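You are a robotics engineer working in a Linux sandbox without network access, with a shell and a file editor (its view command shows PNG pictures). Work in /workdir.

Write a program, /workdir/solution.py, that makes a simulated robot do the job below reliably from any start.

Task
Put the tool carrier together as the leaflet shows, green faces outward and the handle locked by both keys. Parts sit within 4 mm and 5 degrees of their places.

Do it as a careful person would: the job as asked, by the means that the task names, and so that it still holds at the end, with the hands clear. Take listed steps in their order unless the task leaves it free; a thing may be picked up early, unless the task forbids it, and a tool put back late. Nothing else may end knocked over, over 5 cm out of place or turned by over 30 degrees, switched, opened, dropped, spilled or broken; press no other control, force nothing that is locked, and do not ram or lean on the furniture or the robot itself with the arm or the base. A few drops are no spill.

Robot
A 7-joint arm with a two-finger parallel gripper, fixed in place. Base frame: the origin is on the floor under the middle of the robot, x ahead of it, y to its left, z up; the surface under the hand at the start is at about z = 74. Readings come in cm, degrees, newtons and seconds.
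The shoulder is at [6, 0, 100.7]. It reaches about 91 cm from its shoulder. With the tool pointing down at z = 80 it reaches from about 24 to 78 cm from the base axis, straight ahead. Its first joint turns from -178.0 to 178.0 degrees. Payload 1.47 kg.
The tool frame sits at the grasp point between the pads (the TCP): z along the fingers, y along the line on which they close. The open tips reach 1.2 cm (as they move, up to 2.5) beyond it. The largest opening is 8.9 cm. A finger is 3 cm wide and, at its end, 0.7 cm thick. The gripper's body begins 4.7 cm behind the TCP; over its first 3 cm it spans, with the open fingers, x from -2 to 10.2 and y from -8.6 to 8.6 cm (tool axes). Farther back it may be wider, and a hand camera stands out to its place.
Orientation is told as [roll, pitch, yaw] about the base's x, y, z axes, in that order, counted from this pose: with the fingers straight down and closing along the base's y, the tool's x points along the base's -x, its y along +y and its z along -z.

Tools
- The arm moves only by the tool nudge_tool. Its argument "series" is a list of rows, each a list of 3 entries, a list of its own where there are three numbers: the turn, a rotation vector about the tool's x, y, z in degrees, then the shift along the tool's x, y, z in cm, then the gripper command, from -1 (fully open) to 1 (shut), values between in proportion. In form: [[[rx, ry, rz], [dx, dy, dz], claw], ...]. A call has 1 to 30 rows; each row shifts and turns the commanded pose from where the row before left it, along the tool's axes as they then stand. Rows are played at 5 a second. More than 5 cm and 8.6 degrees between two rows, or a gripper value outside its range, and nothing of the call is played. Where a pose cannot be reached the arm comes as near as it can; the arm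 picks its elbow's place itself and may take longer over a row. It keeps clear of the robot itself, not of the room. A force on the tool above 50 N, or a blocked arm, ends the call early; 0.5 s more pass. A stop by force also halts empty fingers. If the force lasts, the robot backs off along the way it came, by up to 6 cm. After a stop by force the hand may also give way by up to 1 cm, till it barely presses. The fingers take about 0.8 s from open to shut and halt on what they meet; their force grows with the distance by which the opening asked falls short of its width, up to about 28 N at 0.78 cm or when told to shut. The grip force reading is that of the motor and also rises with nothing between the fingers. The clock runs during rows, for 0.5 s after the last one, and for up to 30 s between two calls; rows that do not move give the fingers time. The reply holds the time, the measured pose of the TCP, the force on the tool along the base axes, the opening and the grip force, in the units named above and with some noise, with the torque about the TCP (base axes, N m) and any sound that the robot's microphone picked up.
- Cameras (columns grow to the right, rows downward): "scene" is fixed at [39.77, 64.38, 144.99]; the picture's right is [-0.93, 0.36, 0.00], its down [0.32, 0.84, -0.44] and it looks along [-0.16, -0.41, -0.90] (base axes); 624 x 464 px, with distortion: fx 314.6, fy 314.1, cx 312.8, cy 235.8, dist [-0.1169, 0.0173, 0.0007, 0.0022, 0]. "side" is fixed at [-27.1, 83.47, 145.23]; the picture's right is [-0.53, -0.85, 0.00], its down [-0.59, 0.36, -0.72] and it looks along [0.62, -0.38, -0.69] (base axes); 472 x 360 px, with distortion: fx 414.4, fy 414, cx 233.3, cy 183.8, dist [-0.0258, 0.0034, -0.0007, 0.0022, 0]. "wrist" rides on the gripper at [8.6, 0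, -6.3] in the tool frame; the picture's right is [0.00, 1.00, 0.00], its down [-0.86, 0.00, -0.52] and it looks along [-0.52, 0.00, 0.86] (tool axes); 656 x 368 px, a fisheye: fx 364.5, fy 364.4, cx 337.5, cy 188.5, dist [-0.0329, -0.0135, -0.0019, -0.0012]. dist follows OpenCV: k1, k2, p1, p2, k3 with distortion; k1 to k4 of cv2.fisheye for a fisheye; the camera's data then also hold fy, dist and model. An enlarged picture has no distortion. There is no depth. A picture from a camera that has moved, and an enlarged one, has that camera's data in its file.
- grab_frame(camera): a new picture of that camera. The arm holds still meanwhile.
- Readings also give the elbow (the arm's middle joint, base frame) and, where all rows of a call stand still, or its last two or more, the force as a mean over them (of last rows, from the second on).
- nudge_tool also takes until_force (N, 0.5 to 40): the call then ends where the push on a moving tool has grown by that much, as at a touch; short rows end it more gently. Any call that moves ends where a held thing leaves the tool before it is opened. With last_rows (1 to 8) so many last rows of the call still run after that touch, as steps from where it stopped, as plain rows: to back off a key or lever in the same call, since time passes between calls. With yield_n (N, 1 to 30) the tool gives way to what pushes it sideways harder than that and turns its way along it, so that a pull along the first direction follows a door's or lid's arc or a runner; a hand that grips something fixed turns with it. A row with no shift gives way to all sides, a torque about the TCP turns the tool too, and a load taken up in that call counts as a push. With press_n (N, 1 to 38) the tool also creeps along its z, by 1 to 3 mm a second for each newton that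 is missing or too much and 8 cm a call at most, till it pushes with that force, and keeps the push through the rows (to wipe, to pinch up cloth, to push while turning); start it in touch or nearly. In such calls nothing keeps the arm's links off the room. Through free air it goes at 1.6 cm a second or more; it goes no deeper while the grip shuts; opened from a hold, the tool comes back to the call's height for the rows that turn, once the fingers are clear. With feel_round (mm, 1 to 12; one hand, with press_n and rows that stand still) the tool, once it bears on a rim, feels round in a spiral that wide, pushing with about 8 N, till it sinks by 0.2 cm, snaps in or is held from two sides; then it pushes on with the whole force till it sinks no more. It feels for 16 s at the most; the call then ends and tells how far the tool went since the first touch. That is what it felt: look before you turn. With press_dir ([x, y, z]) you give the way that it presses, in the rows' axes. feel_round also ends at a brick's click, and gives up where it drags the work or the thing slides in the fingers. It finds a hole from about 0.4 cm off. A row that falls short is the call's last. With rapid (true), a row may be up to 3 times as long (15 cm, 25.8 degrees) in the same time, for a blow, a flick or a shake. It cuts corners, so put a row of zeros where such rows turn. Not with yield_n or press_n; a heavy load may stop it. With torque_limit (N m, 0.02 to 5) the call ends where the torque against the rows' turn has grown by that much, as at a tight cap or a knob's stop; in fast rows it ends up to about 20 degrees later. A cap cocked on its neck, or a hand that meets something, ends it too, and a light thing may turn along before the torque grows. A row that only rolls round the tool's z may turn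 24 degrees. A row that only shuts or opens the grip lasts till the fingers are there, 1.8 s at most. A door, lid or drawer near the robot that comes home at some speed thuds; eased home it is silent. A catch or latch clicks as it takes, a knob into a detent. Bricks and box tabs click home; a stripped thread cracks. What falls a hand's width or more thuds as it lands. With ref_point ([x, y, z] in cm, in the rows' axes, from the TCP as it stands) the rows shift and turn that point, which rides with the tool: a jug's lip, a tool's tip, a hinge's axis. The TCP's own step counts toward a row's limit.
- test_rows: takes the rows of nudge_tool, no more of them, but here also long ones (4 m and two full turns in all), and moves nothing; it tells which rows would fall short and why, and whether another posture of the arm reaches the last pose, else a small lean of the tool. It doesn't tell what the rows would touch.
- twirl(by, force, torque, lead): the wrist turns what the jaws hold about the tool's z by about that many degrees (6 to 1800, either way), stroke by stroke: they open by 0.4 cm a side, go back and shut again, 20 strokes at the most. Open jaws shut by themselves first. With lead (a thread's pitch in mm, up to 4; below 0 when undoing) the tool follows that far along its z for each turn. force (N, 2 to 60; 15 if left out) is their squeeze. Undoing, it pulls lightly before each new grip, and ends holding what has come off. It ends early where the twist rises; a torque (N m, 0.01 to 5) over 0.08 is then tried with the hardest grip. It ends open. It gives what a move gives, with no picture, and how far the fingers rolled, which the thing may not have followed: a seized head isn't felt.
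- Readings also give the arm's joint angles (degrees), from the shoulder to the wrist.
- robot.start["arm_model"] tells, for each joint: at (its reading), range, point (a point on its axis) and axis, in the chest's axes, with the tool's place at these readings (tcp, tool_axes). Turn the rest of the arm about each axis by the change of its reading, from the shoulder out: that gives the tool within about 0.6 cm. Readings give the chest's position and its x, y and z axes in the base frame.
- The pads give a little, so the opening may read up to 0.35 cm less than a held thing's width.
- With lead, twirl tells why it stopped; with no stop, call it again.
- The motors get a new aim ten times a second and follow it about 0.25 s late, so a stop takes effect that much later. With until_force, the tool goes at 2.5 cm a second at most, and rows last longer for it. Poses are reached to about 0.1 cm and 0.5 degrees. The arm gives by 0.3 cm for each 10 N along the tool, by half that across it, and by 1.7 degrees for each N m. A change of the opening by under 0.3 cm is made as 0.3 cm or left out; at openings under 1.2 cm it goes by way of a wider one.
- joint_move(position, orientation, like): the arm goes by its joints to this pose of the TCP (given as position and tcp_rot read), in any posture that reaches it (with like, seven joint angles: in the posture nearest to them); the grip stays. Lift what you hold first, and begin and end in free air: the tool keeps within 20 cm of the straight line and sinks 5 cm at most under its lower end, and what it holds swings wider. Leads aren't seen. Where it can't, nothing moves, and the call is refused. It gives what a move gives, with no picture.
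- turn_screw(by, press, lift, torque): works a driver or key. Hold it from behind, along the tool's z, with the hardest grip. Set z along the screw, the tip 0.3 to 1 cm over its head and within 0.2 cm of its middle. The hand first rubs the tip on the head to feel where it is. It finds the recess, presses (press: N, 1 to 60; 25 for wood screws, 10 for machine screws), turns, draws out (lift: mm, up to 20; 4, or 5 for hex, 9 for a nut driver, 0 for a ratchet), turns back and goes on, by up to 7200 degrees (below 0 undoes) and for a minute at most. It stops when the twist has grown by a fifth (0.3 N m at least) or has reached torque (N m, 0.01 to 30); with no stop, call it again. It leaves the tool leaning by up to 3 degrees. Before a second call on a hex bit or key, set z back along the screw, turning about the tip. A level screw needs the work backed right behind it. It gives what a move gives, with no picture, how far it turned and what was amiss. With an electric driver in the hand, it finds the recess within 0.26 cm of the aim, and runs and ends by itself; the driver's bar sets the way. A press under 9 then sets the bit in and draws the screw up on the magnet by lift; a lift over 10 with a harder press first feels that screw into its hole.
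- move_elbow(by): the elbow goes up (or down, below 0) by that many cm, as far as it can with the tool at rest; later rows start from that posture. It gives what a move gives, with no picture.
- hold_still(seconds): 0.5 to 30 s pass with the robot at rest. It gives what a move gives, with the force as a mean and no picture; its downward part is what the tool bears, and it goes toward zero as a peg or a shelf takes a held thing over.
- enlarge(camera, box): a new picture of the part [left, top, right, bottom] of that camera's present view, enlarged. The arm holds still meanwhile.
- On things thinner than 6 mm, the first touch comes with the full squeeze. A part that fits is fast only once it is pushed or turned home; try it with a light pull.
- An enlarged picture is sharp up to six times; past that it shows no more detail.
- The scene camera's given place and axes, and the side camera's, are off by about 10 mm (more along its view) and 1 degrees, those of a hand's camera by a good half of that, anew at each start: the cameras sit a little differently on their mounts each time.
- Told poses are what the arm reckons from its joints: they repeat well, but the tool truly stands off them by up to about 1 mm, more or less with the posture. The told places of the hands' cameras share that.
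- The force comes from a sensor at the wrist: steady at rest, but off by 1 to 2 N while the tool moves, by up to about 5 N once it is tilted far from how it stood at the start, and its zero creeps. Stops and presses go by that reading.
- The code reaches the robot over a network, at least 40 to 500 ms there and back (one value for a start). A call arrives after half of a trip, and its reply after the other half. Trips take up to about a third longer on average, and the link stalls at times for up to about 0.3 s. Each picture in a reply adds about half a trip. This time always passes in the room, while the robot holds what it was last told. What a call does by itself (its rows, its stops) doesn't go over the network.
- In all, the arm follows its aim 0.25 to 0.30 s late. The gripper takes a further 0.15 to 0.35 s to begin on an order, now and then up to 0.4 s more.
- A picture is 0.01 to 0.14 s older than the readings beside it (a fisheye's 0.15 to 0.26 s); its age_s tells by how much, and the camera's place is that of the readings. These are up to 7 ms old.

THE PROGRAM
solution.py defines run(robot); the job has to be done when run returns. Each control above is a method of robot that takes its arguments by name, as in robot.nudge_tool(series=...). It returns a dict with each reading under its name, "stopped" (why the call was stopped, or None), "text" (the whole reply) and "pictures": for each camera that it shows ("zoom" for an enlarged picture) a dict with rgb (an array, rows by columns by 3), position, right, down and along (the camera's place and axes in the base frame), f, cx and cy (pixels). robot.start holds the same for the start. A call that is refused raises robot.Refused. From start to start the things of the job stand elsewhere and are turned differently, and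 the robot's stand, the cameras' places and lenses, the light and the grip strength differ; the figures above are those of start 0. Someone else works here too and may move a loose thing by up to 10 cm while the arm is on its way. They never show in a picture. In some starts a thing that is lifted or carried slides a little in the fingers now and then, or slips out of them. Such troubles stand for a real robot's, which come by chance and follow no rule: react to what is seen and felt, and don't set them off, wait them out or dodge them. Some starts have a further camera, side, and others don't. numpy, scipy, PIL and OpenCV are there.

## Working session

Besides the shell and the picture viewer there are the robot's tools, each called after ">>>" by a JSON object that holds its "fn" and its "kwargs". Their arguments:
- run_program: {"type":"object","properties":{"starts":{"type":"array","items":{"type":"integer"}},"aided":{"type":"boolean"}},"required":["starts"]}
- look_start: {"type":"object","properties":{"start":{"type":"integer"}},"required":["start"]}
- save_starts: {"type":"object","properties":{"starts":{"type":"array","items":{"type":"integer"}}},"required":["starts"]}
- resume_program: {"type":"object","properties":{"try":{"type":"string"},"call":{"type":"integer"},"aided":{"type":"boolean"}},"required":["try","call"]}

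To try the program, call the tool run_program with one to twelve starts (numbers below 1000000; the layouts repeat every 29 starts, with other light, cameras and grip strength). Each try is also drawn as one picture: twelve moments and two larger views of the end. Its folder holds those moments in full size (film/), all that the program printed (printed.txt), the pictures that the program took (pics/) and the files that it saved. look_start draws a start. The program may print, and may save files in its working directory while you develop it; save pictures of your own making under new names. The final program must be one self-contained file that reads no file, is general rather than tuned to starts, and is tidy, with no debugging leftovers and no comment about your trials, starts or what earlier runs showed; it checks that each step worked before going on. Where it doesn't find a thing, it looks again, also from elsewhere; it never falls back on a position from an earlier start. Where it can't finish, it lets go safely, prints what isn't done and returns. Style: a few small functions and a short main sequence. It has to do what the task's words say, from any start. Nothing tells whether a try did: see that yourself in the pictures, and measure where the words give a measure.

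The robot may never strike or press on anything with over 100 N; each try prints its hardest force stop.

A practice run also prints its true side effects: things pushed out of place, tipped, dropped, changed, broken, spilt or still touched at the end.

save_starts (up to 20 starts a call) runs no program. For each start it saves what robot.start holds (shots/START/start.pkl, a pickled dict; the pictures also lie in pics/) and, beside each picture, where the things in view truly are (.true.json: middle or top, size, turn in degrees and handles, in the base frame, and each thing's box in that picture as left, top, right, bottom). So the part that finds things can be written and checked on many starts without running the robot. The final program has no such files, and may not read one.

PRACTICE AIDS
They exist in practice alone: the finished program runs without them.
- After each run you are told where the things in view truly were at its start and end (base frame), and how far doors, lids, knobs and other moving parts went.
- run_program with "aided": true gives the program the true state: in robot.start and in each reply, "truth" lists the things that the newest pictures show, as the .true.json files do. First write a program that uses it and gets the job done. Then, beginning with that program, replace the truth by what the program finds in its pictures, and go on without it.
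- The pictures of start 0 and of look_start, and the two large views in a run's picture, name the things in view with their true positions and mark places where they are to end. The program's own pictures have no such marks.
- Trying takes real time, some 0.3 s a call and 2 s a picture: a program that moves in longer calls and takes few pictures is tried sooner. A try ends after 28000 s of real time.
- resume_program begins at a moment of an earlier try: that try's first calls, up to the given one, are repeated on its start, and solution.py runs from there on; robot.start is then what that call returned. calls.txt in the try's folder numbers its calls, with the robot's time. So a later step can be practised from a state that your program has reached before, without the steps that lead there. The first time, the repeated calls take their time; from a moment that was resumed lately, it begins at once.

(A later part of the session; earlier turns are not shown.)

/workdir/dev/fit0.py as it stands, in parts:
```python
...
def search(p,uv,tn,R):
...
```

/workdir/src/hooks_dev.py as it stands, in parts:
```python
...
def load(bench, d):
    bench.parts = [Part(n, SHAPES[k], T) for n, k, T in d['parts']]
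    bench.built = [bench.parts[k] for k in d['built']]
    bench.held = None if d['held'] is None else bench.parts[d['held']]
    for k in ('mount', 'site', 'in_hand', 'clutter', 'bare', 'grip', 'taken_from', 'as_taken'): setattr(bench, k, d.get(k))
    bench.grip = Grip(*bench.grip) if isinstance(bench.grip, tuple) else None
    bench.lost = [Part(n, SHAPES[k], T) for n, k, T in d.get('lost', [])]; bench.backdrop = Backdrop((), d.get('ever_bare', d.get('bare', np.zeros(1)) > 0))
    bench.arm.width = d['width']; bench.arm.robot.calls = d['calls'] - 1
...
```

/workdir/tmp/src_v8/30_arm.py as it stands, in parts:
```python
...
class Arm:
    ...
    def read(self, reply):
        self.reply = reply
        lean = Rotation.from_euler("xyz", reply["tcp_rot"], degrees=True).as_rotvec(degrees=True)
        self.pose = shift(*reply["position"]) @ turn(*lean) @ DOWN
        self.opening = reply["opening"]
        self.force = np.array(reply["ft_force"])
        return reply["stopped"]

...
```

```bash
cd /workdir; for s in 18 20; do echo "=== $s"; grep -E "TROUBLE|DEVDROP|STOCK|^pick (hand|bit|end)|parking|hemmed|push|hunt|STOP.*(reach|short|block|above)|^tour" runs/048_start$s/log.txt | cut -c1-170 | head -80; done
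```

```text
=== 18
tour 1 call 37
parking slat 6.13
parking slat 7.02
pick end 0.00 [ 0.    0.   13.53] [0. 0. 1.] 3.40 0 [ 58.78  59.52  87.52 163.72  -0.01   0.  ]
parking end inf
hemmed end []
push end [64.54 37.29 76.76] [ 4.5  -7.79  0.  ] [ 32.5   69.4   76.76 -92.5   -4.09 -29.72]
  pushed [69.   29.58 76.73] [ 0.4  0.4 -0.1]
TROUBLE 1 the end had to be pushed free
tour 2 call 134
pick end 0.16 [ 1.26  0.   13.96] [ 0. -0.  1.] 3.40 0 [ 19.6   72.46  87.93 -66.32 -27.47 -12.05]
TROUBLE 1 the end is in the way of the fingers
tour 3 call 184
pick end 0.22 [ 0.86 -0.   13.91] [-0.  0.  1.] 3.40 0 [ 19.31  72.62  87.89 114.01 -18.27  -8.14]
TROUBLE 3 the slat is not where it was
tour 4 call 273
push_slat 4.62
push_slat 4.36
push_slat 4.74
push_slat 4.39
DEVDROP divider 9 [32.17 35.65 93.2 ]
TROUBLE 7 the divider slipped out of the fingers
tour 5 call 455
hunt [('divider', (0.88)), ('key', (0.81))]
hunt [('key', (0.78))]
  STOCK divider [26.71 37.65 76.3 ] [0.01 1.   0.02] err 0.05 tilt 88.92 90
  STOCK key [33.13 32.   77.23] [0.04 0.27 0.96] err 0.08 tilt 15.89 15
  STOCK key [29.39 29.72 77.25] [-0.25  0.01  0.97] err 0.09 tilt 14.31 15
parking divider 6.09
parking divider 1.00
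pick bit holder 0.01 [0.94 0.   3.  ] [-0.  0.  1.] 4.40 0 [ 38.2   44.71  76.98 -96.81  -9.93   1.19]
DEVDROP bit holder 10 [46.88 24.5  94.29]
TROUBLE 9 the bit holder slipped out of the fingers
tour 6 call 611
  STOCK key [33.15 32.01 77.22] [0.04 0.27 0.96] err 0.09 tilt 15.89 15
  STOCK key [29.39 29.74 77.24] [-0.25  0.01  0.97] err 0.09 tilt 14.31 15
pick bit holder 0.28 [0.94 0.   3.  ] [ 0. -0.  1.] 4.40 0 [ 34.18  46.17  77.   -63.07  -8.92  -4.53]
pick handle bar 0.15 [-4.49  0.    3.13] [-0.  0.  1.] 3.80 0 [ 84.04  60.03  77.1  -37.16 -27.18 -35.86]
DEVDROP handle bar 4 [ 12.24  59.7  100.92]
TROUBLE 10 the handle bar slipped out of the fingers
tour 7 call 691
hunt [('handle bar', (0.95))]
  STOCK key [33.12 32.   77.22] [0.04 0.27 0.96] err 0.08 tilt 15.89 15
  STOCK key [29.38 29.72 77.24] [-0.25  0.01  0.97] err 0.10 tilt 14.31 15
  STOCK handle bar [20.64 55.88 74.89] [-0. -1.  0.] err 0.04 tilt 90.00 90
parking handle bar 4.97
pick handle bar 0.80 [ 0.69 -2.15  1.1 ] [-0. -1.  0.] 4.20 0 [ 75.76  57.24  77.04 -39.69 -28.74 -34.63]
TROUBLE 10 the handle bar slipped out of the fingers
tour 8 call 759
hunt [('handle bar', (0.83))]
  STOCK key [33.14 32.01 77.21] [0.04 0.27 0.96] err 0.10 tilt 15.89 15
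  STOCK key [29.4  29.71 77.24] [-0.25  0.01  0.97] err 0.11 tilt 14.31 15
  STOCK handle bar [18.64 69.98 74.88] [ 0.  1. -0.] err 0.14 tilt 90.00 90
parking handle bar 6.09
pick handle bar 1.47 [-2.4   2.21  1.1 ] [ 0.  1. -0.] 4.20 0 [ 77.87  71.56  77.09 -78.16 -37.19  -7.8 ]
parking handle bar 1.31
pick handle bar 0.80 [0.69 0.   3.13] [1. 0. 0.] 3.80 0 [  71.71   62.21   87.49 -128.56   35.19  -28.05]
pick handle bar 0.15 [4.49 0.   3.13] [0. 0. 1.] 3.80 0 [ 74.63  59.3   77.13 -21.48 -16.48 -41.87]
TROUBLE 10 the handle bar slipped out of the fingers
TROUBLE 10 the arm did not get there
TROUBLE 10 the arm did not get there
TROUBLE 10 the arm did not get there
TROUBLE 10 the arm did not get there
TROUBLE 10 the arm did not get there
TROUBLE 10 the arm did not get there
=== 20
tour 1 call 37
parking slat 7.17
pick end 0.00 [ 0.    0.   13.53] [-0.  0.  1.] 3.40 0 [57.52 64.76 87.51 -9.41 -0.   -0.  ]
pick end 0.08 [ 0.86  0.   13.91] [ 0. -0.  1.] 3.40 0 [ 27.58  70.75  87.87 -56.22 -16.6  -11.14]
push_slat 4.63
push_slat 4.57
push_slat 4.53
DEVDROP divider 1 [27.95 40.93 96.13]
TROUBLE 7 the divider slipped out of the fingers
tour 2 call 296
hunt [('divider', (0.87))]
  STOCK divider [29.68 38.91 76.82] [-0.14  0.01  0.99] err 0.36 tilt 8.12 8
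pick bit holder 0.12 [0.94 0.   3.  ] [-0. -0.  1.] 3.30 0 [  38.34   52.31   76.98 -161.19   -3.23    9.46]
DEVDROP bit holder 10 [48.33 42.28 91.22]
TROUBLE 9 the bit holder slipped out of the fingers
tour 3 call 416
hunt [('bit holder', (0.92))]
  STOCK bit holder [42.33 40.07 75.18] [-0. -1.  0.] err 0.21 tilt 90.00 90
parking bit holder inf
hemmed bit holder []
push bit holder [36.12 44.54 78.36] [ 4.24 -4.24  0.  ] [  55.93   53.77   78.36 -100.93   -4.24  -29.7 ]
  pushed [36.17 44.49 81.01] [-0.5 -1.3  1.5]
TROUBLE 9 the bit holder had to be pushed free
tour 4 call 479
hunt [('bit holder', (0.9))]
  STOCK bit holder [42.31 40.07 75.2 ] [-0. -1.  0.] err 0.21 tilt 90.00 90
parking bit holder inf
hemmed bit holder []
push bit holder [48.2  36.67 76.67] [-1.73  1.    0.  ] [  40.99   55.91   76.67 -160.99    0.      0.  ]
  pushed [46.52 37.71 76.63] [ 0.3 -0.5  0.7]
TROUBLE 9 the bit holder had to be pushed free
tour 5 call 544
hunt [('bit holder', (0.86))]
  STOCK bit holder [40.94 40.79 75.19] [ 0. -1.  0.] err 0.10 tilt 90.00 90
parking bit holder inf
hemmed bit holder []
push bit holder [34.76 45.23 76.75] [ 4.24 -4.24  0.  ] [  57.56   53.6    76.75 -102.56   -4.24  -29.7 ]
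  pushed [39.15 40.92 76.62] [-0.1 -1.   1.1]
TROUBLE 9 the bit holder had to be pushed free
tour 6 call 610
hunt [('bit holder', (0.94))]
  STOCK bit holder [44.64 37.28 75.18] [-0. -1.  0.] err 0.09 tilt 90.00 90
parking bit holder 10.34
pick bit holder 2.08 [-1.45 -2.06  0.8 ] [-0. -1.  0.] 2.50 0 [ 42.45  53.94  77.25 100.33  14.76   2.69]
parking bit holder 4.72
pick bit holder 0.80 [-0.69 -1.85  0.8 ] [ 0. -1.  0.] 3.60 0 [ 31.09  53.24  77.05 110.7   42.09  15.91]
parking bit holder 1.02
pick bit holder 0.82 [-0.76  0.    3.02] [-1.  0.  0.] 4.40 0 [  27.04   50.43   79.76 -117.81   33.61  -17.73]
pick bit holder 0.01 [0.94 0.   3.  ] [0. 0. 1.] 4.40 0 [  30.25   51.67   77.   -101.02   -9.82    1.91]
pick handle bar 0.63 [-4.33  0.    3.18] [0. 0. 1.] 3.80 0 [ 68.9   52.92  77.11 -20.46 -13.99 -37.5 ]
DEVDROP handle bar 3 [ 24.98  49.4  103.82]
TROUBLE 10 the handle bar slipped out of the fingers
tour 7 call 751
hunt [('handle bar', (0.93))]
  STOCK handle bar [28.88 50.75 74.88] [ 0.  1. -0.] err 0.17 tilt 90.00 90
parking handle bar 6.93
pick handle bar 1.52 [-0.69  2.15  1.1 ] [ 0.  1. -0.] 3.10 0 [ 65.96  55.01  77.03 -18.63 -14.38 -42.65]
parking handle bar 1.32
pick handle bar 0.80 [-0.69  0.    3.13] [-1.  0.  0.] 3.80 0 [ 75.43  61.75  87.49 149.06 -23.14 -38.6 ]
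pick handle bar 0.41 [-4.49  0.    3.13] [0. 0. 1.] 3.80 0 [ 73.15  59.01  77.13   0.     0.   -45.  ]
TROUBLE 10 the arm did not get there
parking handle bar 0.04
TROUBLE 10 the arm did not get there
TROUBLE 10 the arm did not get there
TROUBLE 10 the arm did not get there
TROUBLE 10 the arm did not get there
TROUBLE 10 the arm did not get there
TROUBLE 10 the arm did not get there
TROUBLE 10 the arm did not get there
```

```bash
cd /workdir; python3 - <<'E'
import pickle,numpy as np,re
for s in (18,20,6):
    log=open('/workdir/runs/048_start%d/log.txt'%s).read()
    c=int(re.search(r'did not get there\n== state T\d+ call (\d+)',log).group(1))
    L=pickle.load(open('/workdir/runs/048_start%d/calls.pkl'%s,'rb'))
    for i,(k,a,r) in list(enumerate(L))[c-7:c+6]:
        print(s,i+1,k,len(a.get('series',[])),r.get('position'),r.get('tcp_rot'),r.get('opening'),r.get('joint angles'),(r['stopped'] or '')[:60], r['text'][:0])
    print(L[c-1][2]['text'][:700])
E
grep -n -B12 -A22 "^push end" runs/048_start18/log.txt | cut -c1-160
```

```text
18 820 nudge_tool 1 [21.83, 57.1, 77.16] [0.1, 44.9, -126.6] 1.8 [122.1, 47.3, -46.6, 129.6, -7.8, -22.7, 52.0]  
18 821 nudge_tool 5 [21.81, 57.1, 79.59] [0.1, 44.8, -126.6] 1.8 [123.6, 42.9, -48.4, 130.9, -8.6, -20.0, 50.2]  
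18 822 nudge_tool 30 [23.29, 54.23, 97.84] [2.6, 41.5, -122.2] 0.0 [162.5, 9.6, -91.2, 132.1, -25.6, 9.6, 41.8] stopped in row 9: the held thing left the tool; the commande 
18 823 nudge_tool 10 [23.23, 54.25, 102.31] [2.6, 41.5, -122.6] 0.0 [175.5, 18.4, -102.9, 129.6, 6.5, 15.6, 16.3]  
18 824 nudge_tool 5 [23.24, 54.25, 105.21] [2.6, 41.5, -122.6] 0.0 [175.4, 25.1, -104.6, 126.0, 22.3, 22.0, 3.9]  
18 825 nudge_tool 1 [23.23, 54.26, 105.22] [2.6, 41.5, -122.6] 8.89 [175.4, 25.2, -104.6, 126.0, 22.3, 22.0, 4.0]  
18 826 nudge_tool 14 [23.23, 54.26, 105.22] [2.6, 41.5, -122.6] 8.89 [175.4, 25.2, -104.6, 126.0, 22.3, 22.0, 4.0]  
18 827 nudge_tool 10 [23.23, 54.26, 105.22] [2.6, 41.5, -122.6] 8.89 [175.4, 25.2, -104.6, 126.0, 22.3, 22.0, 4.0]  
18 828 nudge_tool 4 [23.23, 54.26, 105.22] [2.6, 41.5, -122.6] 8.89 [175.4, 25.2, -104.6, 126.0, 22.3, 22.0, 4.0]  
18 829 nudge_tool 1 [23.23, 54.26, 105.22] [2.6, 41.5, -122.6] 8.89 [175.4, 25.2, -104.6, 126.0, 22.3, 22.0, 4.0]  
18 830 nudge_tool 13 [23.23, 54.26, 105.22] [2.6, 41.5, -122.6] 8.89 [175.4, 25.2, -104.6, 126.0, 22.3, 22.0, 4.0]  
18 831 nudge_tool 10 [23.23, 54.26, 105.22] [2.6, 41.5, -122.6] 8.89 [175.4, 25.2, -104.6, 126.0, 22.3, 22.0, 4.0]  
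18 832 nudge_tool 4 [23.23, 54.26, 105.22] [2.6, 41.5, -122.6] 8.89 [175.4, 25.2, -104.6, 126.0, 22.3, 22.0, 4.0]  
time: 1917.0
position: [23.23, 54.26, 105.22]
tcp_rot: [2.6, 41.5, -122.6]
ft_force: [0.6, -0.7, -1.2]
torque: [0.17, 0.01, 0.07]
opening: 8.89
grasp_force: 0.1
joint angles: [175.4, 25.2, -104.6, 126.0, 22.3, 22.0, 4.0]
elbow: [-4.8, 6.0, 127.77]
out of reach, approached as far as the arm can: row 1 (row 1: the arm would meet the robot's body; short by 2.9 cm and 0.0 degrees)
joints allow a turn about the tool's z of: [0.0, -180.0]
chest position: [0.0, 0.01, 100.7]
chest axes: [[1.0, 0.0, 0.0], [0.0, 1.0, 0.0], [0.0, 0.0, 1.0]]
20 808 nudge_tool 5 [23.21, 56.63, 79.55] [0.1, 45.0, -106.7] 3.8 [-85.6, -35.7, 151.6, 131.1, -24.9, -32.4, 31.1]  
20 809 enlarge 0 None None None None  
20 810 nudge_tool 6 [23.18, 56.65, 77.13] [0.1, 45.0, -106.7] 3.8 [-86.8, -39.9, 153.5, 130.0, -21.6, -35.2, 29.2]  
20 811 nudge_tool 1 [23.19, 56.64, 77.13] [0.1, 45.1, -106.7] 1.8 [-86.7, -40.0, 153.5, 130.0, -21.6, -35.2, 29.2]  
20 812 nudge_tool 5 [23.14, 56.57, 79.62] [0.1, 45.0, -106.7] 1.8 [-86.5, -35.1, 152.9, 131.5, -23.7, -32.1, 29.6]  
20 813 nudge_tool 30 [23.92, 57.51, 97.71] [-3.9, 30.4, -140.8] 1.8 [-65.8, -74.8, 73.3, 74.8, -95.1, -79.6, 175.5]  
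20 814 nudge_tool 1 [23.9, 57.52, 97.75] [-3.9, 30.5, -140.8] 1.8 [-65.8, -74.7, 73.3, 74.9, -95.0, -79.5, 175.4]  
20 815 nudge_tool 11 [23.66, 57.46, 99.0] [-3.9, 30.5, -139.8] 1.8 [-66.9, -75.5, 70.3, 73.5, -92.7, -82.6, 174.9]  
20 816 nudge_tool 17 [23.15, 56.41, 81.59] [0.2, 44.9, -106.8] 1.8 [-53.2, -90.2, 89.7, 118.3, -48.2, -72.5, 108.8]  
20 817 enlarge 0 None None None None  
20 818 nudge_tool 7 [23.14, 56.46, 78.67] [0.2, 44.9, -106.8] 1.8 [-53.3, -91.9, 93.4, 118.3, -44.3, -70.9, 106.9]  
20 819 nudge_tool 2 [23.15, 56.47, 77.99] [0.2, 44.9, -106.8] 1.8 [-53.3, -93.3, 93.6, 118.0, -43.1, -71.1, 107.4]  
20 820 nudge_tool 8 [23.09, 56.44, 77.09] [0.2, 44.9, -106.8] 1.8 [-53.2, -93.9, 94.7, 118.1, -41.8, -70.6, 106.8] stopped in row 8: the force on the tool changed by as much a 
time: 2000.7
position: [23.9, 57.52, 97.75]
tcp_rot: [-3.9, 30.5, -140.8]
ft_force: [0.3, -0.6, 0.5]
mean force: [0.27, -0.53, 0.49]
torque: [0.03, 0.12, 0.05]
opening: 1.8
grasp_force: 28.1
joint angles: [-65.8, -74.7, 73.3, 74.9, -95.0, -79.5, 175.4]
elbow: [-0.9, 27.49, 109.9]
joints allow a turn about the tool's z of: [0.0, -360.0]
chest position: [-0.02, -0.0, 100.68]
chest axes: [[1.0, 0.0, 0.0], [0.0, 1.0, 0.0], [0.0, 0.0, 1.0]]
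6 318 nudge_tool 5 [37.69, 20.74, 81.73] [0.1, 24.8, 83.5] 2.81 [-66.5, -35.8, 105.4, 130.0, 19.3, 59.9, 120.4]  
6 319 enlarge 0 None None None None  
6 320 nudge_tool 5 [37.63, 20.68, 80.01] [0.1, 24.8, 83.4] 2.81 [-69.1, -36.7, 108.8, 130.6, 20.5, 57.5, 120.4]  
6 321 nudge_tool 1 [37.64, 20.68, 80.01] [0.1, 24.8, 83.4] 0.79 [-69.0, -36.7, 108.8, 130.6, 20.5, 57.5, 120.4]  
6 322 nudge_tool 5 [37.69, 20.8, 82.53] [0.1, 24.8, 83.4] 0.79 [-65.4, -34.9, 104.0, 129.8, 18.1, 60.9, 120.9]  
6 323 nudge_tool 30 [49.47, -4.56, 90.97] [-19.6, -8.8, -115.1] 0.79 [-137.9, -22.3, 126.1, 106.6, 13.9, 81.9, -81.1]  
6 324 nudge_tool 17 [54.88, -16.08, 91.03] [-2.2, 24.4, -38.2] 0.79 [-175.5, -36.6, 144.6, 80.3, 21.5, 94.4, -175.3]  
6 325 nudge_tool 11 [54.85, -16.04, 95.56] [-2.3, 24.4, -38.3] 0.79 [-175.5, -35.3, 142.9, 75.0, 21.2, 101.0, -174.5]  
6 326 nudge_tool 21 [49.9, 12.13, 83.87] [0.0, 24.5, -101.3] 0.79 [-130.9, -7.9, 138.7, 135.6, 47.3, 39.9, -107.7]  
6 327 enlarge 0 None None None None  
6 328 nudge_tool 7 [49.98, 12.2, 81.02] [0.0, 24.5, -101.3] 0.79 [-131.7, -13.4, 140.0, 135.0, 55.2, 39.2, -114.3]  
6 329 nudge_tool 2 [49.96, 12.21, 80.32] [0.0, 24.5, -101.3] 0.79 [-131.9, -14.7, 140.4, 134.8, 57.1, 39.1, -115.9]  
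6 330 nudge_tool 8 [49.95, 12.16, 79.53] [0.0, 24.8, -101.3] 0.79 [-132.4, -16.2, 140.8, 134.6, 59.6, 39.3, -118.2] stopped in row 8: the force on the tool changed by as much a 
time: 748.2
position: [54.88, -16.08, 91.03]
tcp_rot: [-2.2, 24.4, -38.2]
ft_force: [-1.7, -1.1, -0.1]
torque: [0.18, -0.29, -0.11]
opening: 0.79
grasp_force: 27.7
joint angles: [-175.5, -36.6, 144.6, 80.3, 21.5, 94.4, -175.3]
elbow: [27.1, -1.4, 121.69]
out of reach, approached as far as the arm can: row 12 (row 12: joint 1, 7 at its end (1 is at the shoulder); short by 0.7 cm and 4.0 degrees)
joints allow a turn about the tool's z of: [360.0, 0.0]
chest position: [-0.01, -0.01, 100.71]
chest axes: [[1.0, 0.0, 0.0], [0.0, 1.0, 0.0], [0.0, 0.0, 1.0]]
69-   go [-0.02 -0.07  0.01 -0.    0.21  0.12] [ 0.5  0.  -0.8] 
70-   go [ 0.   -0.01  0.01 -0.1   0.21  0.12] [ 0.2  0.  -0.7] 
71-   STOP 81 stopped in row 4: the force on the tool changed by as much as was asked; the commanded pos
72-   go [ 0.04 -0.04 -0.71 -0.    0.11  0.12] [0.8 0.2 0.5] stopped in row 4: the force on the tool changed by as much a
73-  lower [ 0.07  0.04  0.71 -0.   -0.11 -0.12] [0.8 0.2 0.5]
74-   go [-0.02 -0.   -0.03 -0.    0.    0.  ] [ 0.7 -0.1  0. ] 
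75-   go [-0.09  0.04  0.01 -0.    0.3  -0.  ] [ 0.8 -0.2  0.1] 
76-   refit end 4 8 4 8 [ 0.   -0.   -0.   -0.   -0.   -0.01] 
77-  inspect end 0.85 moved [-0.03  0.06  0.01 -0.01 -0.   -0.06] off [0. 0. 0. 0. 0. 0.] #10
78-== state 1 call 88 time 189.20 cpu 19
79-parking end inf
80-hemmed end []
81:push end [64.54 37.29 76.76] [ 4.5  -7.79  0.  ] [ 32.5   69.4   76.76 -92.5   -4.09 -29.72]
82-   go [-0.05  0.07 -0.13 -0.08 -0.16 -0.15] [0.8 0.  0. ] 
83-   go [-0.09  0.    0.02 -0.08 -0.16 -0.15] [ 0.4  0.4 -0.1] 
84-  pushed [69.   29.58 76.73] [ 0.4  0.4 -0.1]
85-   go [-0.01 -0.04 -0.01  0.    0.   -0.  ] [0.9 0.1 0. ] 
86-   go [-0.15 -0.17  0.04  0.1  -0.   -0.  ] [ 0.9  0.2 -0.3] 
87-TROUBLE 1 the end had to be pushed free
88-== state T1 call 95 time 221.10 cpu 20
89-   go [-0.04  0.02  0.03 -0.1   0.    0.  ] [ 0.5  0.  -0.3] 
90-   go [-0.04 -0.03 -0.01 -0.18 -0.02 -0.45] [ 0.7  0.1 -0.1] 
91-   elbow [16.3, 11.0, -14.8, 92.3, 4.4, 45.9, -2.8]
92-   elbow [-38.4, 10.8, 1.6, 92.2, -0.7, 46.0, 0.8]
93-   elbow [44.7, -3.2, 15.4, 95.3, -12.8, 86.6, 87.8]
94-tour 2 call 134
95-   refit end 4 8 4 8 [ 0.   -0.   -0.   -0.    0.   -0.01] 
96-carrier [(0.85)]
97-  confirm side 0.87
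98-  confirm side 0.89
99-  confirm stand 0.79
100-  confirm divider 0.80
101-  confirm divider 0.76
102-  confirm key 0.73
103-  confirm key 0.67
```

```bash
cd /workdir; wc -l src/*.py; cat src/10_base.py src/30_arm.py
```

```text
    90 src/10_base.py
     8 src/15_note.py
   180 src/20_shapes.py
   114 src/30_arm.py
   587 src/40_see.py
   353 src/50_plan.py
   700 src/60_work.py
    26 src/hooks_bar.py
   116 src/hooks_dev.py
    18 src/hooks_elbow.py
    17 src/hooks_hand.py
    21 src/hooks_ramp.py
    17 src/hooks_survey.py
  2247 total
"""Puts the wooden tool carrier together in the order of its leaflet.

Lengths are in cm, angles in degrees, and a pose is a 4 x 4 matrix in the base frame.
"""
from collections import namedtuple
from contextlib import suppress
from functools import lru_cache
from itertools import combinations, permutations, product

import cv2
import numpy as np
from scipy import fft, ndimage
from scipy.optimize import least_squares
from scipy.spatial import ConvexHull, cKDTree
from scipy.spatial.transform import Rotation

inv, norm = np.linalg.inv, np.linalg.norm

TABLE = 74.0
SHOULDER = np.array([6.0, 0.0, 100.7])
FULL_OPEN = 8.88
DOWN = np.diag([-1.0, 1.0, -1.0, 1.0])
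CAMERA = np.array([[0, -0.8561, -0.5168, 8.635], [1, 0, 0, 0], [0, -0.5168, 0.8561, -6.32], [0, 0, 0, 1]])


class Trouble(Exception):
    """A step did not work."""


# ---------------------------------------------------------------- poses

def shift(x=0.0, y=0.0, z=0.0):
    T = np.eye(4)
    T[:3, 3] = x, y, z
    return T


def turn(x=0.0, y=0.0, z=0.0):
    T = np.eye(4)
    T[:3, :3] = Rotation.from_rotvec([x, y, z], degrees=True).as_matrix()
    return T


SAME, REVERSED = turn(), turn(z=180)


def twist(v):
    return shift(*v[:3]) @ turn(*v[3:])


def untwist(T):
    return np.r_[T[:3, 3], Rotation.from_matrix(T[:3, :3]).as_rotvec(degrees=True)]


def apply(T, points):
    return points @ T[:3, :3].T + T[:3, 3]


def unit(v):
    return v / (norm(v, axis=-1, keepdims=True) + 1e-12)


def wrap(angle):
    return (angle + 180) % 360 - 180


def heading(v):
    return np.degrees(np.arctan2(v[1], v[0]))


def gap(A, B):
    """Distance and angle between two poses."""
    v = untwist(inv(A) @ B)
    return norm(v[:3]), norm(v[3:])


def upward(pose):
    """The axis of a part that points up."""
    k = np.argmax(abs(pose[2, :3]))
    return np.sign(pose[2, k]) * np.eye(3)[k]


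def upright(pose):
    return upward(pose)[2] > 0


def around(bearing, radius, z):
    return shift(*SHOULDER[:2], z) @ turn(z=bearing) @ shift(radius)


# ---------------------------------------------------------------- the arm

def wrist_joint(tool):
    """Where the joint before the last lies: behind the hand and towards the shoulder."""
    axis = tool[:3, 2]
    behind = tool[:3, 3] - 24.7 * axis
    return behind + 7.6 * unit(np.cross(axis, np.cross(SHOULDER - behind, axis)))


def spare_reach(tool):
    """How much farther the arm could stretch, or fold, with the tool at this pose."""
    wrist = wrist_joint(tool) - SHOULDER
    return min(64.9 - norm(wrist), norm(wrist[:2]) - 16, norm(tool[:2, 3] - SHOULDER[:2]) - 21)


def polar(tool):
    """Bearing, radius, height, roll of the last joint and lean of a tool pose."""
    offset = tool[:3, 3] - SHOULDER
    bearing = heading(offset)
    axis = (turn(z=-bearing) @ tool)[:3, 2]
    lean = unit(np.cross([0, 0, -1], axis)) * np.degrees(np.arccos(np.clip(-axis[2], -1, 1)))
    roll = heading((turn(*-lean) @ turn(z=-bearing) @ tool)[:3, 0])
    return np.array([bearing, norm(offset[:2]), tool[2, 3], roll, *lean[:2]])


def unpolar(v):
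    return around(*v[:3]) @ turn(*v[4:]) @ turn(z=v[3] + 180) @ DOWN


def aimed(spot, roll, pitch, height):
    """The tool pose at which the camera looks at a spot from this far above it."""
    tool = turn(z=heading(spot - SHOULDER) + roll + 180) @ DOWN @ turn(y=pitch)
    camera = tool @ CAMERA
    return shift(*(spot - camera[:3, 3] + camera[:3, 2] * height / camera[2, 2])) @ tool


def line(start, goal, step=3.5):
    """Poses on the straight way to goal, a row apart."""
    distance, angle = gap(start, goal)
    n = max(1, int(np.ceil(max(distance / step, angle / min(8.0, 4 * step)))))
    v = untwist(inv(start) @ goal)
    return [start @ twist(v * k / n) for k in range(1, n + 1)]


def sweep(start, goal):
    """Poses on a straight way that turns the tool so that the last joint stays in its range."""
    a, b = polar(start), polar(goal)

    def between(t):
        offset = start[:3, 3] * (1 - t) + goal[:3, 3] * t - SHOULDER
        return unpolar([heading(offset), max(norm(offset[:2]), min(a[1], b[1], 42)), *(a + (b - a) * t)[2:]])

    steps = np.array([gap(between(k / 8), between((k + 1) / 8)) for k in range(8)])
    n = max(1, int(np.ceil(8 * (steps / [4.0, 7.5]).max())))
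    return [between(k / n) for k in range(1, n + 1)]


class Arm:
    """Plays poses as rows and keeps the latest readings."""

    def __init__(self, robot):
        self.robot = robot
        self.width = FULL_OPEN
        self.read(robot.start)
        self.aim = self.pose

    def read(self, reply):
        self.reply = reply
        lean = Rotation.from_euler("xyz", reply["tcp_rot"], degrees=True).as_rotvec(degrees=True)
        self.pose = shift(*reply["position"]) @ turn(*lean) @ DOWN
        self.opening = reply["opening"]
        self.force = np.array(reply["ft_force"])
        return reply["stopped"]

    def play(self, poses, width=None, rest=1, **guard):
        """Runs through the poses; gives the reason if the robot stopped early."""
        self.width = self.width if width is None else width
        claw = float(np.clip(1 - 2 * self.width / FULL_OPEN, -1, 1))
        poses = [self.aim] + list(poses)
        steps = [untwist(inv(a) @ b) for a, b in zip(poses, poses[1:])] + [np.zeros(6)] * rest
        rows = [[v[3:].tolist(), v[:3].tolist(), claw] for v in steps]
        for k in range(0, len(rows), 30):
            stopped = self.read(self.robot.nudge_tool(series=rows[k:k + 30], **guard))
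            if stopped:
                break
        # The motors leave out the very smallest steps; asking for these again would only make them hunt.
        way, spin = untwist(inv(self.pose) @ poses[-1]).reshape(2, 3)
        self.aim = self.pose @ shift(*unit(way) * min(norm(way) / 2, 0.04)) @ turn(*unit(spin) * min(norm(spin), 0.28))
        return stopped

    def go(self, goal, step=3.5, **options):
        stopped = self.play(line(self.pose, goal, step), **options)
        note("   go", untwist(inv(goal) @ self.pose), self.force, stopped and stopped[:60] or "")
        return stopped

    def jaws(self, width):
        self.play([], width)

    def raise_elbow(self):
        """Brings the elbow back to the top if it has drifted to one side. The hand must be well clear of things."""
        if abs(self.reply["joint angles"][2]) > 30:
            bearing, _, _, roll = polar(self.pose)[:4]
            with suppress(self.robot.Refused):
                self.read(self.robot.joint_move(position=self.reply["position"], orientation=self.reply["tcp_rot"],
                                                like=[bearing, 20, 0, 90, 0, 70, -roll]))
                self.aim = self.pose
            note("   elbow", self.reply["joint angles"])

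    def picture(self, width):
        """The middle of the wrist camera's view, this many pixels wide and free of distortion."""
        box = [337 - width // 2, 0, 337 + width // 2, 368]
        return self.robot.enlarge(camera="wrist", box=box)["pictures"]["zoom"]
```

```bash
cd /workdir; cat src/20_shapes.py
```

```text
# ---------------------------------------------------------------- shapes

WOOD, GREEN, RED, ANY = range(4)


def slab(profile, y0, y1):
    """Corners of a convex (x, z) profile drawn out along y."""
    return np.array([(x, y, z) for x, z in profile for y in (y0, y1)], float)


def block(x0, x1, y0, y1, z0, z1):
    return slab(product((x0, x1), (z0, z1)), y0, y1)


def pair(corners):
    return [corners, corners * [-1, 1, 1]]


def even(half):
    return half + [(-x, z) for x, z in half]


class Solid:
    """A body of convex pieces, each with a colour."""

    def __init__(self, *groups):
        self.pieces = [p for _, pieces in groups for p in pieces]
        self.colours = [colour for colour, pieces in groups for _ in pieces]
        self.planes = [np.unique(ConvexHull(p).equations.round(6) + 0.0, axis=0) for p in self.pieces]
        self.corners = np.vstack(self.pieces)
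        self.size = np.ptp(self.corners, axis=0)
        self.middle = (self.corners.min(0) + self.corners.max(0)) / 2
        self.firsts = np.cumsum([0] + [len(p) for p in self.planes[:-1]])
        self.all_planes = np.vstack(self.planes)

    def distances(self, points):
        """How far each point lies outside each piece."""
        return np.maximum.reduceat(points @ self.all_planes[:, :3].T + self.all_planes[:, 3], self.firsts, axis=1)

    def hides(self, points, eye):
        """Which points the body hides from the eye."""
        height = points @ self.all_planes[:, :3].T + self.all_planes[:, 3] + 0.02
        slope = (eye - points) @ self.all_planes[:, :3].T + 1e-12
        enter = np.maximum.reduceat(np.where(slope < 0, -height / slope, 0), self.firsts, axis=1)
        leave = np.minimum.reduceat(np.where(slope > 0, -height / slope, 1), self.firsts, axis=1)
        return (np.maximum(enter, 0) < np.minimum(leave, 1)).any(1)


class Shape(Solid):
    """A solid with points along its edges (to see it by) and on its skin (to keep clear of it)."""

    def __init__(self, *groups, bevel=0.06):
        super().__init__(*groups)
        self.bevel = bevel
        self.edges = np.vstack([self.edge_points(k) for k in range(len(self.pieces))])
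        skins = [self.skin_points(k) for k in range(len(self.pieces))]
        self.skin = np.vstack(skins)
        self.skin_colours = np.repeat(self.colours, [len(s) for s in skins])
        self.cloud = np.vstack([self.corners, self.edges[::10, 0], self.skin[:, 0]])

    def edge_points(self, k):
        """Rows of point, direction and the two face normals; seams within one colour are left out."""
        corners, planes, rows = self.pieces[k], self.planes[k], []
        on = abs(corners @ planes[:, :3].T + planes[:, 3]) < 1e-3
        for i, j in combinations(range(len(planes)), 2):
            ends = corners[on[:, i] & on[:, j]]
            if len(ends) == 2 and norm(ends[1] - ends[0]) > 0.38:
                length, way = norm(ends[1] - ends[0]), unit(ends[1] - ends[0])
                for s in np.linspace(0.12, length - 0.12, int(7 + 12 * length ** 0.75)):
                    rows.append([ends[0] + s * way, way, planes[i, :3], planes[j, :3]])
        rows = np.array(rows)
        real = np.ones(len(rows), bool)
        for a, b in ((rows[:, 2], rows[:, 3]), (rows[:, 3], rows[:, 2])):
            beyond = rows[:, 0] + 0.04 * unit(b - a * (a * b).sum(1, keepdims=True)) - 0.02 * a
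            real &= self.distances(beyond)[:, np.equal(self.colours, self.colours[k])].min(1) > 0
        return rows[real]

    def skin_points(self, k):
        """Rows of point and normal."""
        corners, rows = self.pieces[k], []
        spans = zip(corners.min(0), corners.max(0))
        grid = np.array(list(product(*[np.linspace(a + 0.2, b - 0.2, int(1.5 + b - a)) for a, b in spans])))
        for plane in self.planes[k]:
            points = grid - (grid @ plane[:3] + plane[3])[:, None] * plane[:3]
            points = points[np.unique(np.round(points / 0.8), axis=0, return_index=True)[1]]
            bare = self.distances(points + 0.05 * plane[:3]).min(1) > 0
            rows += [[p, plane[:3]] for p in points[bare & (self.distances(points)[:, k] < 1e-3)]]
        return np.array(rows).reshape(-1, 2, 3)


def side_layer(y0, y1, middle):
    return (middle + pair(block(8.57, 10.03, y0, y1, 3.2, 6.4))
            + pair(slab([(10.03, 0), (11.4, 0), (11.4, 6), (11, 6.4), (10.03, 6.4)], y0, y1)))


# Every part stands on z = 0, is longest along x and is gripped across y.
END = Shape((WOOD, [block(-6.8, 6.8, -0.7, 0.7, 0, 3.2), block(-4.55, 4.55, 0.7, 2.1, 0, 1.2),
                    slab(even([(4.6, 3.2), (4.6, 6.4), (4.3, 7.85), (3.11, 11.5)]), -0.7, 0.7),
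                    slab(even([(2.26, 14.1), (2.19, 14.3), (1.45, 15)]), -0.7, 0.7)]
             + pair(slab([(1.1, 11.5), (3.11, 11.5), (2.26, 14.1), (1.1, 14.1)], -0.7, 0.7))
             + pair(slab([(5.87, 3.2), (6.8, 3.2), (6.8, 6.2), (6.6, 6.4), (6.07, 6.4), (5.87, 6.2)], -0.7, 0.7))),
            bevel=0.08)
SLAT = Shape((WOOD, [block(-8.54, 8.54, -1.5, 1.5, 0, 1.4)]))
SIDE = Shape((GREEN, side_layer(-0.6, 0.2, [block(-8.57, 8.57, -0.6, 0.2, 0, 6.4)])),
             (WOOD, side_layer(0.2, 0.6, [slab(even([(2.97, 0), (2.97, 6.23), (2.8, 6.4)]), 0.2, 0.6)]
                               + pair(slab([(3.83, 0), (3.83, 6.23), (4, 6.4), (8.57, 6.4), (8.57, 0)], 0.2, 0.6)))),
             bevel=0.04)
DIVIDER = Shape((WOOD, [block(-5, 5, -0.4, 0.4, 0, 3.2)]
                 + pair(slab([(1.24, 3.2), (1.24, 3.65), (1.39, 3.8), (5, 3.8), (5, 3.2)], -0.4, 0.4))), bevel=0.04)
HOLDER = Shape((RED, [block(-5, 5, -1.2, 1.2, 0.6, 1.6), block(-2.95, 2.95, -1.2, 1.2, 0, 0.6)]
                + pair(block(3.86, 5, -1.2, 1.2, 0, 0.6))), bevel=0.04)
CHEEK = slab([(0.43, 0), (0.43, 2.08), (0.55, 2.2), (0.9, 2.2), (0.9, 0)], 9.8, 11.1)[:, [1, 0, 2]]
BAR = Shape((RED, [slab(even([(10.03, 0), (10.03, 2.08), (9.91, 2.2)]), -0.9, 0.9)] + pair(CHEEK) + pair(CHEEK * [1, -1, 1])
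             + pair(np.vstack([slab([(10.89, 0), (10.89, 2.08), (11.01, 2.2), (12, 2.2), (12, 0)], -0.9, 0.9),
                               block(12, 12.8, -0.65, 0.65, 0.25, 1.95)[4:]]))), bevel=0.1)
KEY = Shape((RED, [np.vstack([block(-1.2, 1.2, -0.3, 0.3, 3.3, 5.5), block(-1.1, 1.1, -0.4, 0.4, 3.3, 5.5),
                              block(-1.1, 1.1, -0.3, 0.3, 3.2, 5.6)]),
                   np.vstack([block(-0.4, 0.4, -0.4, 0.4, 0.6, 3.2), slab([(-0.22, 0), (0.22, 0)], -0.22, 0.22)])]), bevel=0)
STAND = Shape((WOOD, [block(-8.4, 8.4, -3.8, 3.8, 0, 0.5)]
               + [block(-8.4, 8.4, *y, 0.5, 1.9) for y in ((-3.8, -2.88), (-1.93, 1.93), (2.88, 3.8))]
               + [block(*x, y, y + 0.95, 0.5, 1.9) for x in ((-8.4, -7.5), (2.75, 5.92), (6.88, 8.4)) for y in (-2.88, 1.93)]),
              bevel=0.04)
IN_STAND = [(shape, shift(x, y, 0.5)) for shape, x in ((DIVIDER, -2.4), (KEY, 6.4)) for y in (-2.4, 2.4)]
FULL_STAND = Shape((WOOD, [block(-8.4, 8.4, -3.8, 3.8, 0, 1.9)]),
                   *[(s.colours[0], [apply(T, p) for p in s.pieces]) for s, T in IN_STAND])
LOPSIDED = END, SIDE, STAND, FULL_STAND
KIT = {SIDE: 2, END: 2, STAND: 1, SLAT: 3, BAR: 1, HOLDER: 1, DIVIDER: 2, KEY: 2}
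NAMES = {END: "end", SLAT: "slat", SIDE: "side", DIVIDER: "divider", HOLDER: "bit holder", BAR: "handle bar", KEY: "key",
         STAND: "stand", FULL_STAND: "stand"}

# The ways in which a part can lie: upright, upside down and flat; and how it stands on end.
LYING, ON_END = [turn(x=angle) for angle in (0, 180, 90, -90)], [turn(y=90), turn(y=-90)]


def resting(shape, rotation):
    """The pose in which the shape, turned like this, lies about the origin on z = 0."""
    return shift(*-apply(rotation, shape.middle)[:2], -apply(rotation, shape.corners)[:, 2].min()) @ rotation


def tip_depth(width):
    """How far the finger tips stand out beyond the TCP."""
    return np.sqrt(5.5 ** 2 - (width / 2 - 0.83) ** 2) - 2.97


@lru_cache(None)
def gripper(width):
    """The hand in the tool's axes: fingers, knuckles, body, wrist and camera."""
    y, z = width / 2, tip_depth(width)
    knuckle = y + 5.25 - 0.13 * width
    finger = [block(-1.55, 1.55, y, y + 0.7, z - 1.2, z), block(-1.55, 1.55, y, y + 1.5, z - 4.4, z - 0.85),
              np.vstack([block(-1.55, 1.55, y + 0.3, y + 1.7, z - 6, z - 4), block(-1.55, 1.55, y, y + 3.2, -6, z - 5.9)]),
              block(-0.65, 0.65, y + 2, knuckle, -7.5, z - 6.2 - 0.12 * width)]
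    body = [np.vstack([block(-2.5, 2.5, -5.1, 5.1, -6, -4.7), block(-3.75, 3.75, -4.6, 4.6, -15, -14)]),
            block(-3.8, 3.8, -5.2, 5.2, -30, -15), block(-5.6, -3, -1.6, 1.6, -12, -8.3),
            slab([(7.2, -7.7), (8.5, -9.8), (10.75, -8.55), (9.5, -6.5)], -1.25, 1.25),
            slab([(3, -12.7), (3, -11.4), (8, -8.6), (8, -9.5)], -0.5, 0.5)]
    return Solid((ANY, finger + [p * [1, -1, 1] for p in finger] + body))


class Part:
    def __init__(self, name, shape, pose):
        self.name, self.shape, self.pose = name, shape, pose
        self.failed_grips = []

    def cloud(self):
        return apply(self.pose, self.shape.cloud)

    def middle(self):
        return apply(self.pose, self.shape.middle)

    def point(self, x=0.0, y=0.0, z=0.0):
        return apply(self.pose, np.array([x, y, z]))

    def in_stand(self):
        return self.shape in (DIVIDER, KEY) and upright(self.pose) and abs(self.pose[2, 3] - TABLE - 0.5) < 0.3

    def at(self, pose):
        return Part(self.name, self.shape, pose)
```

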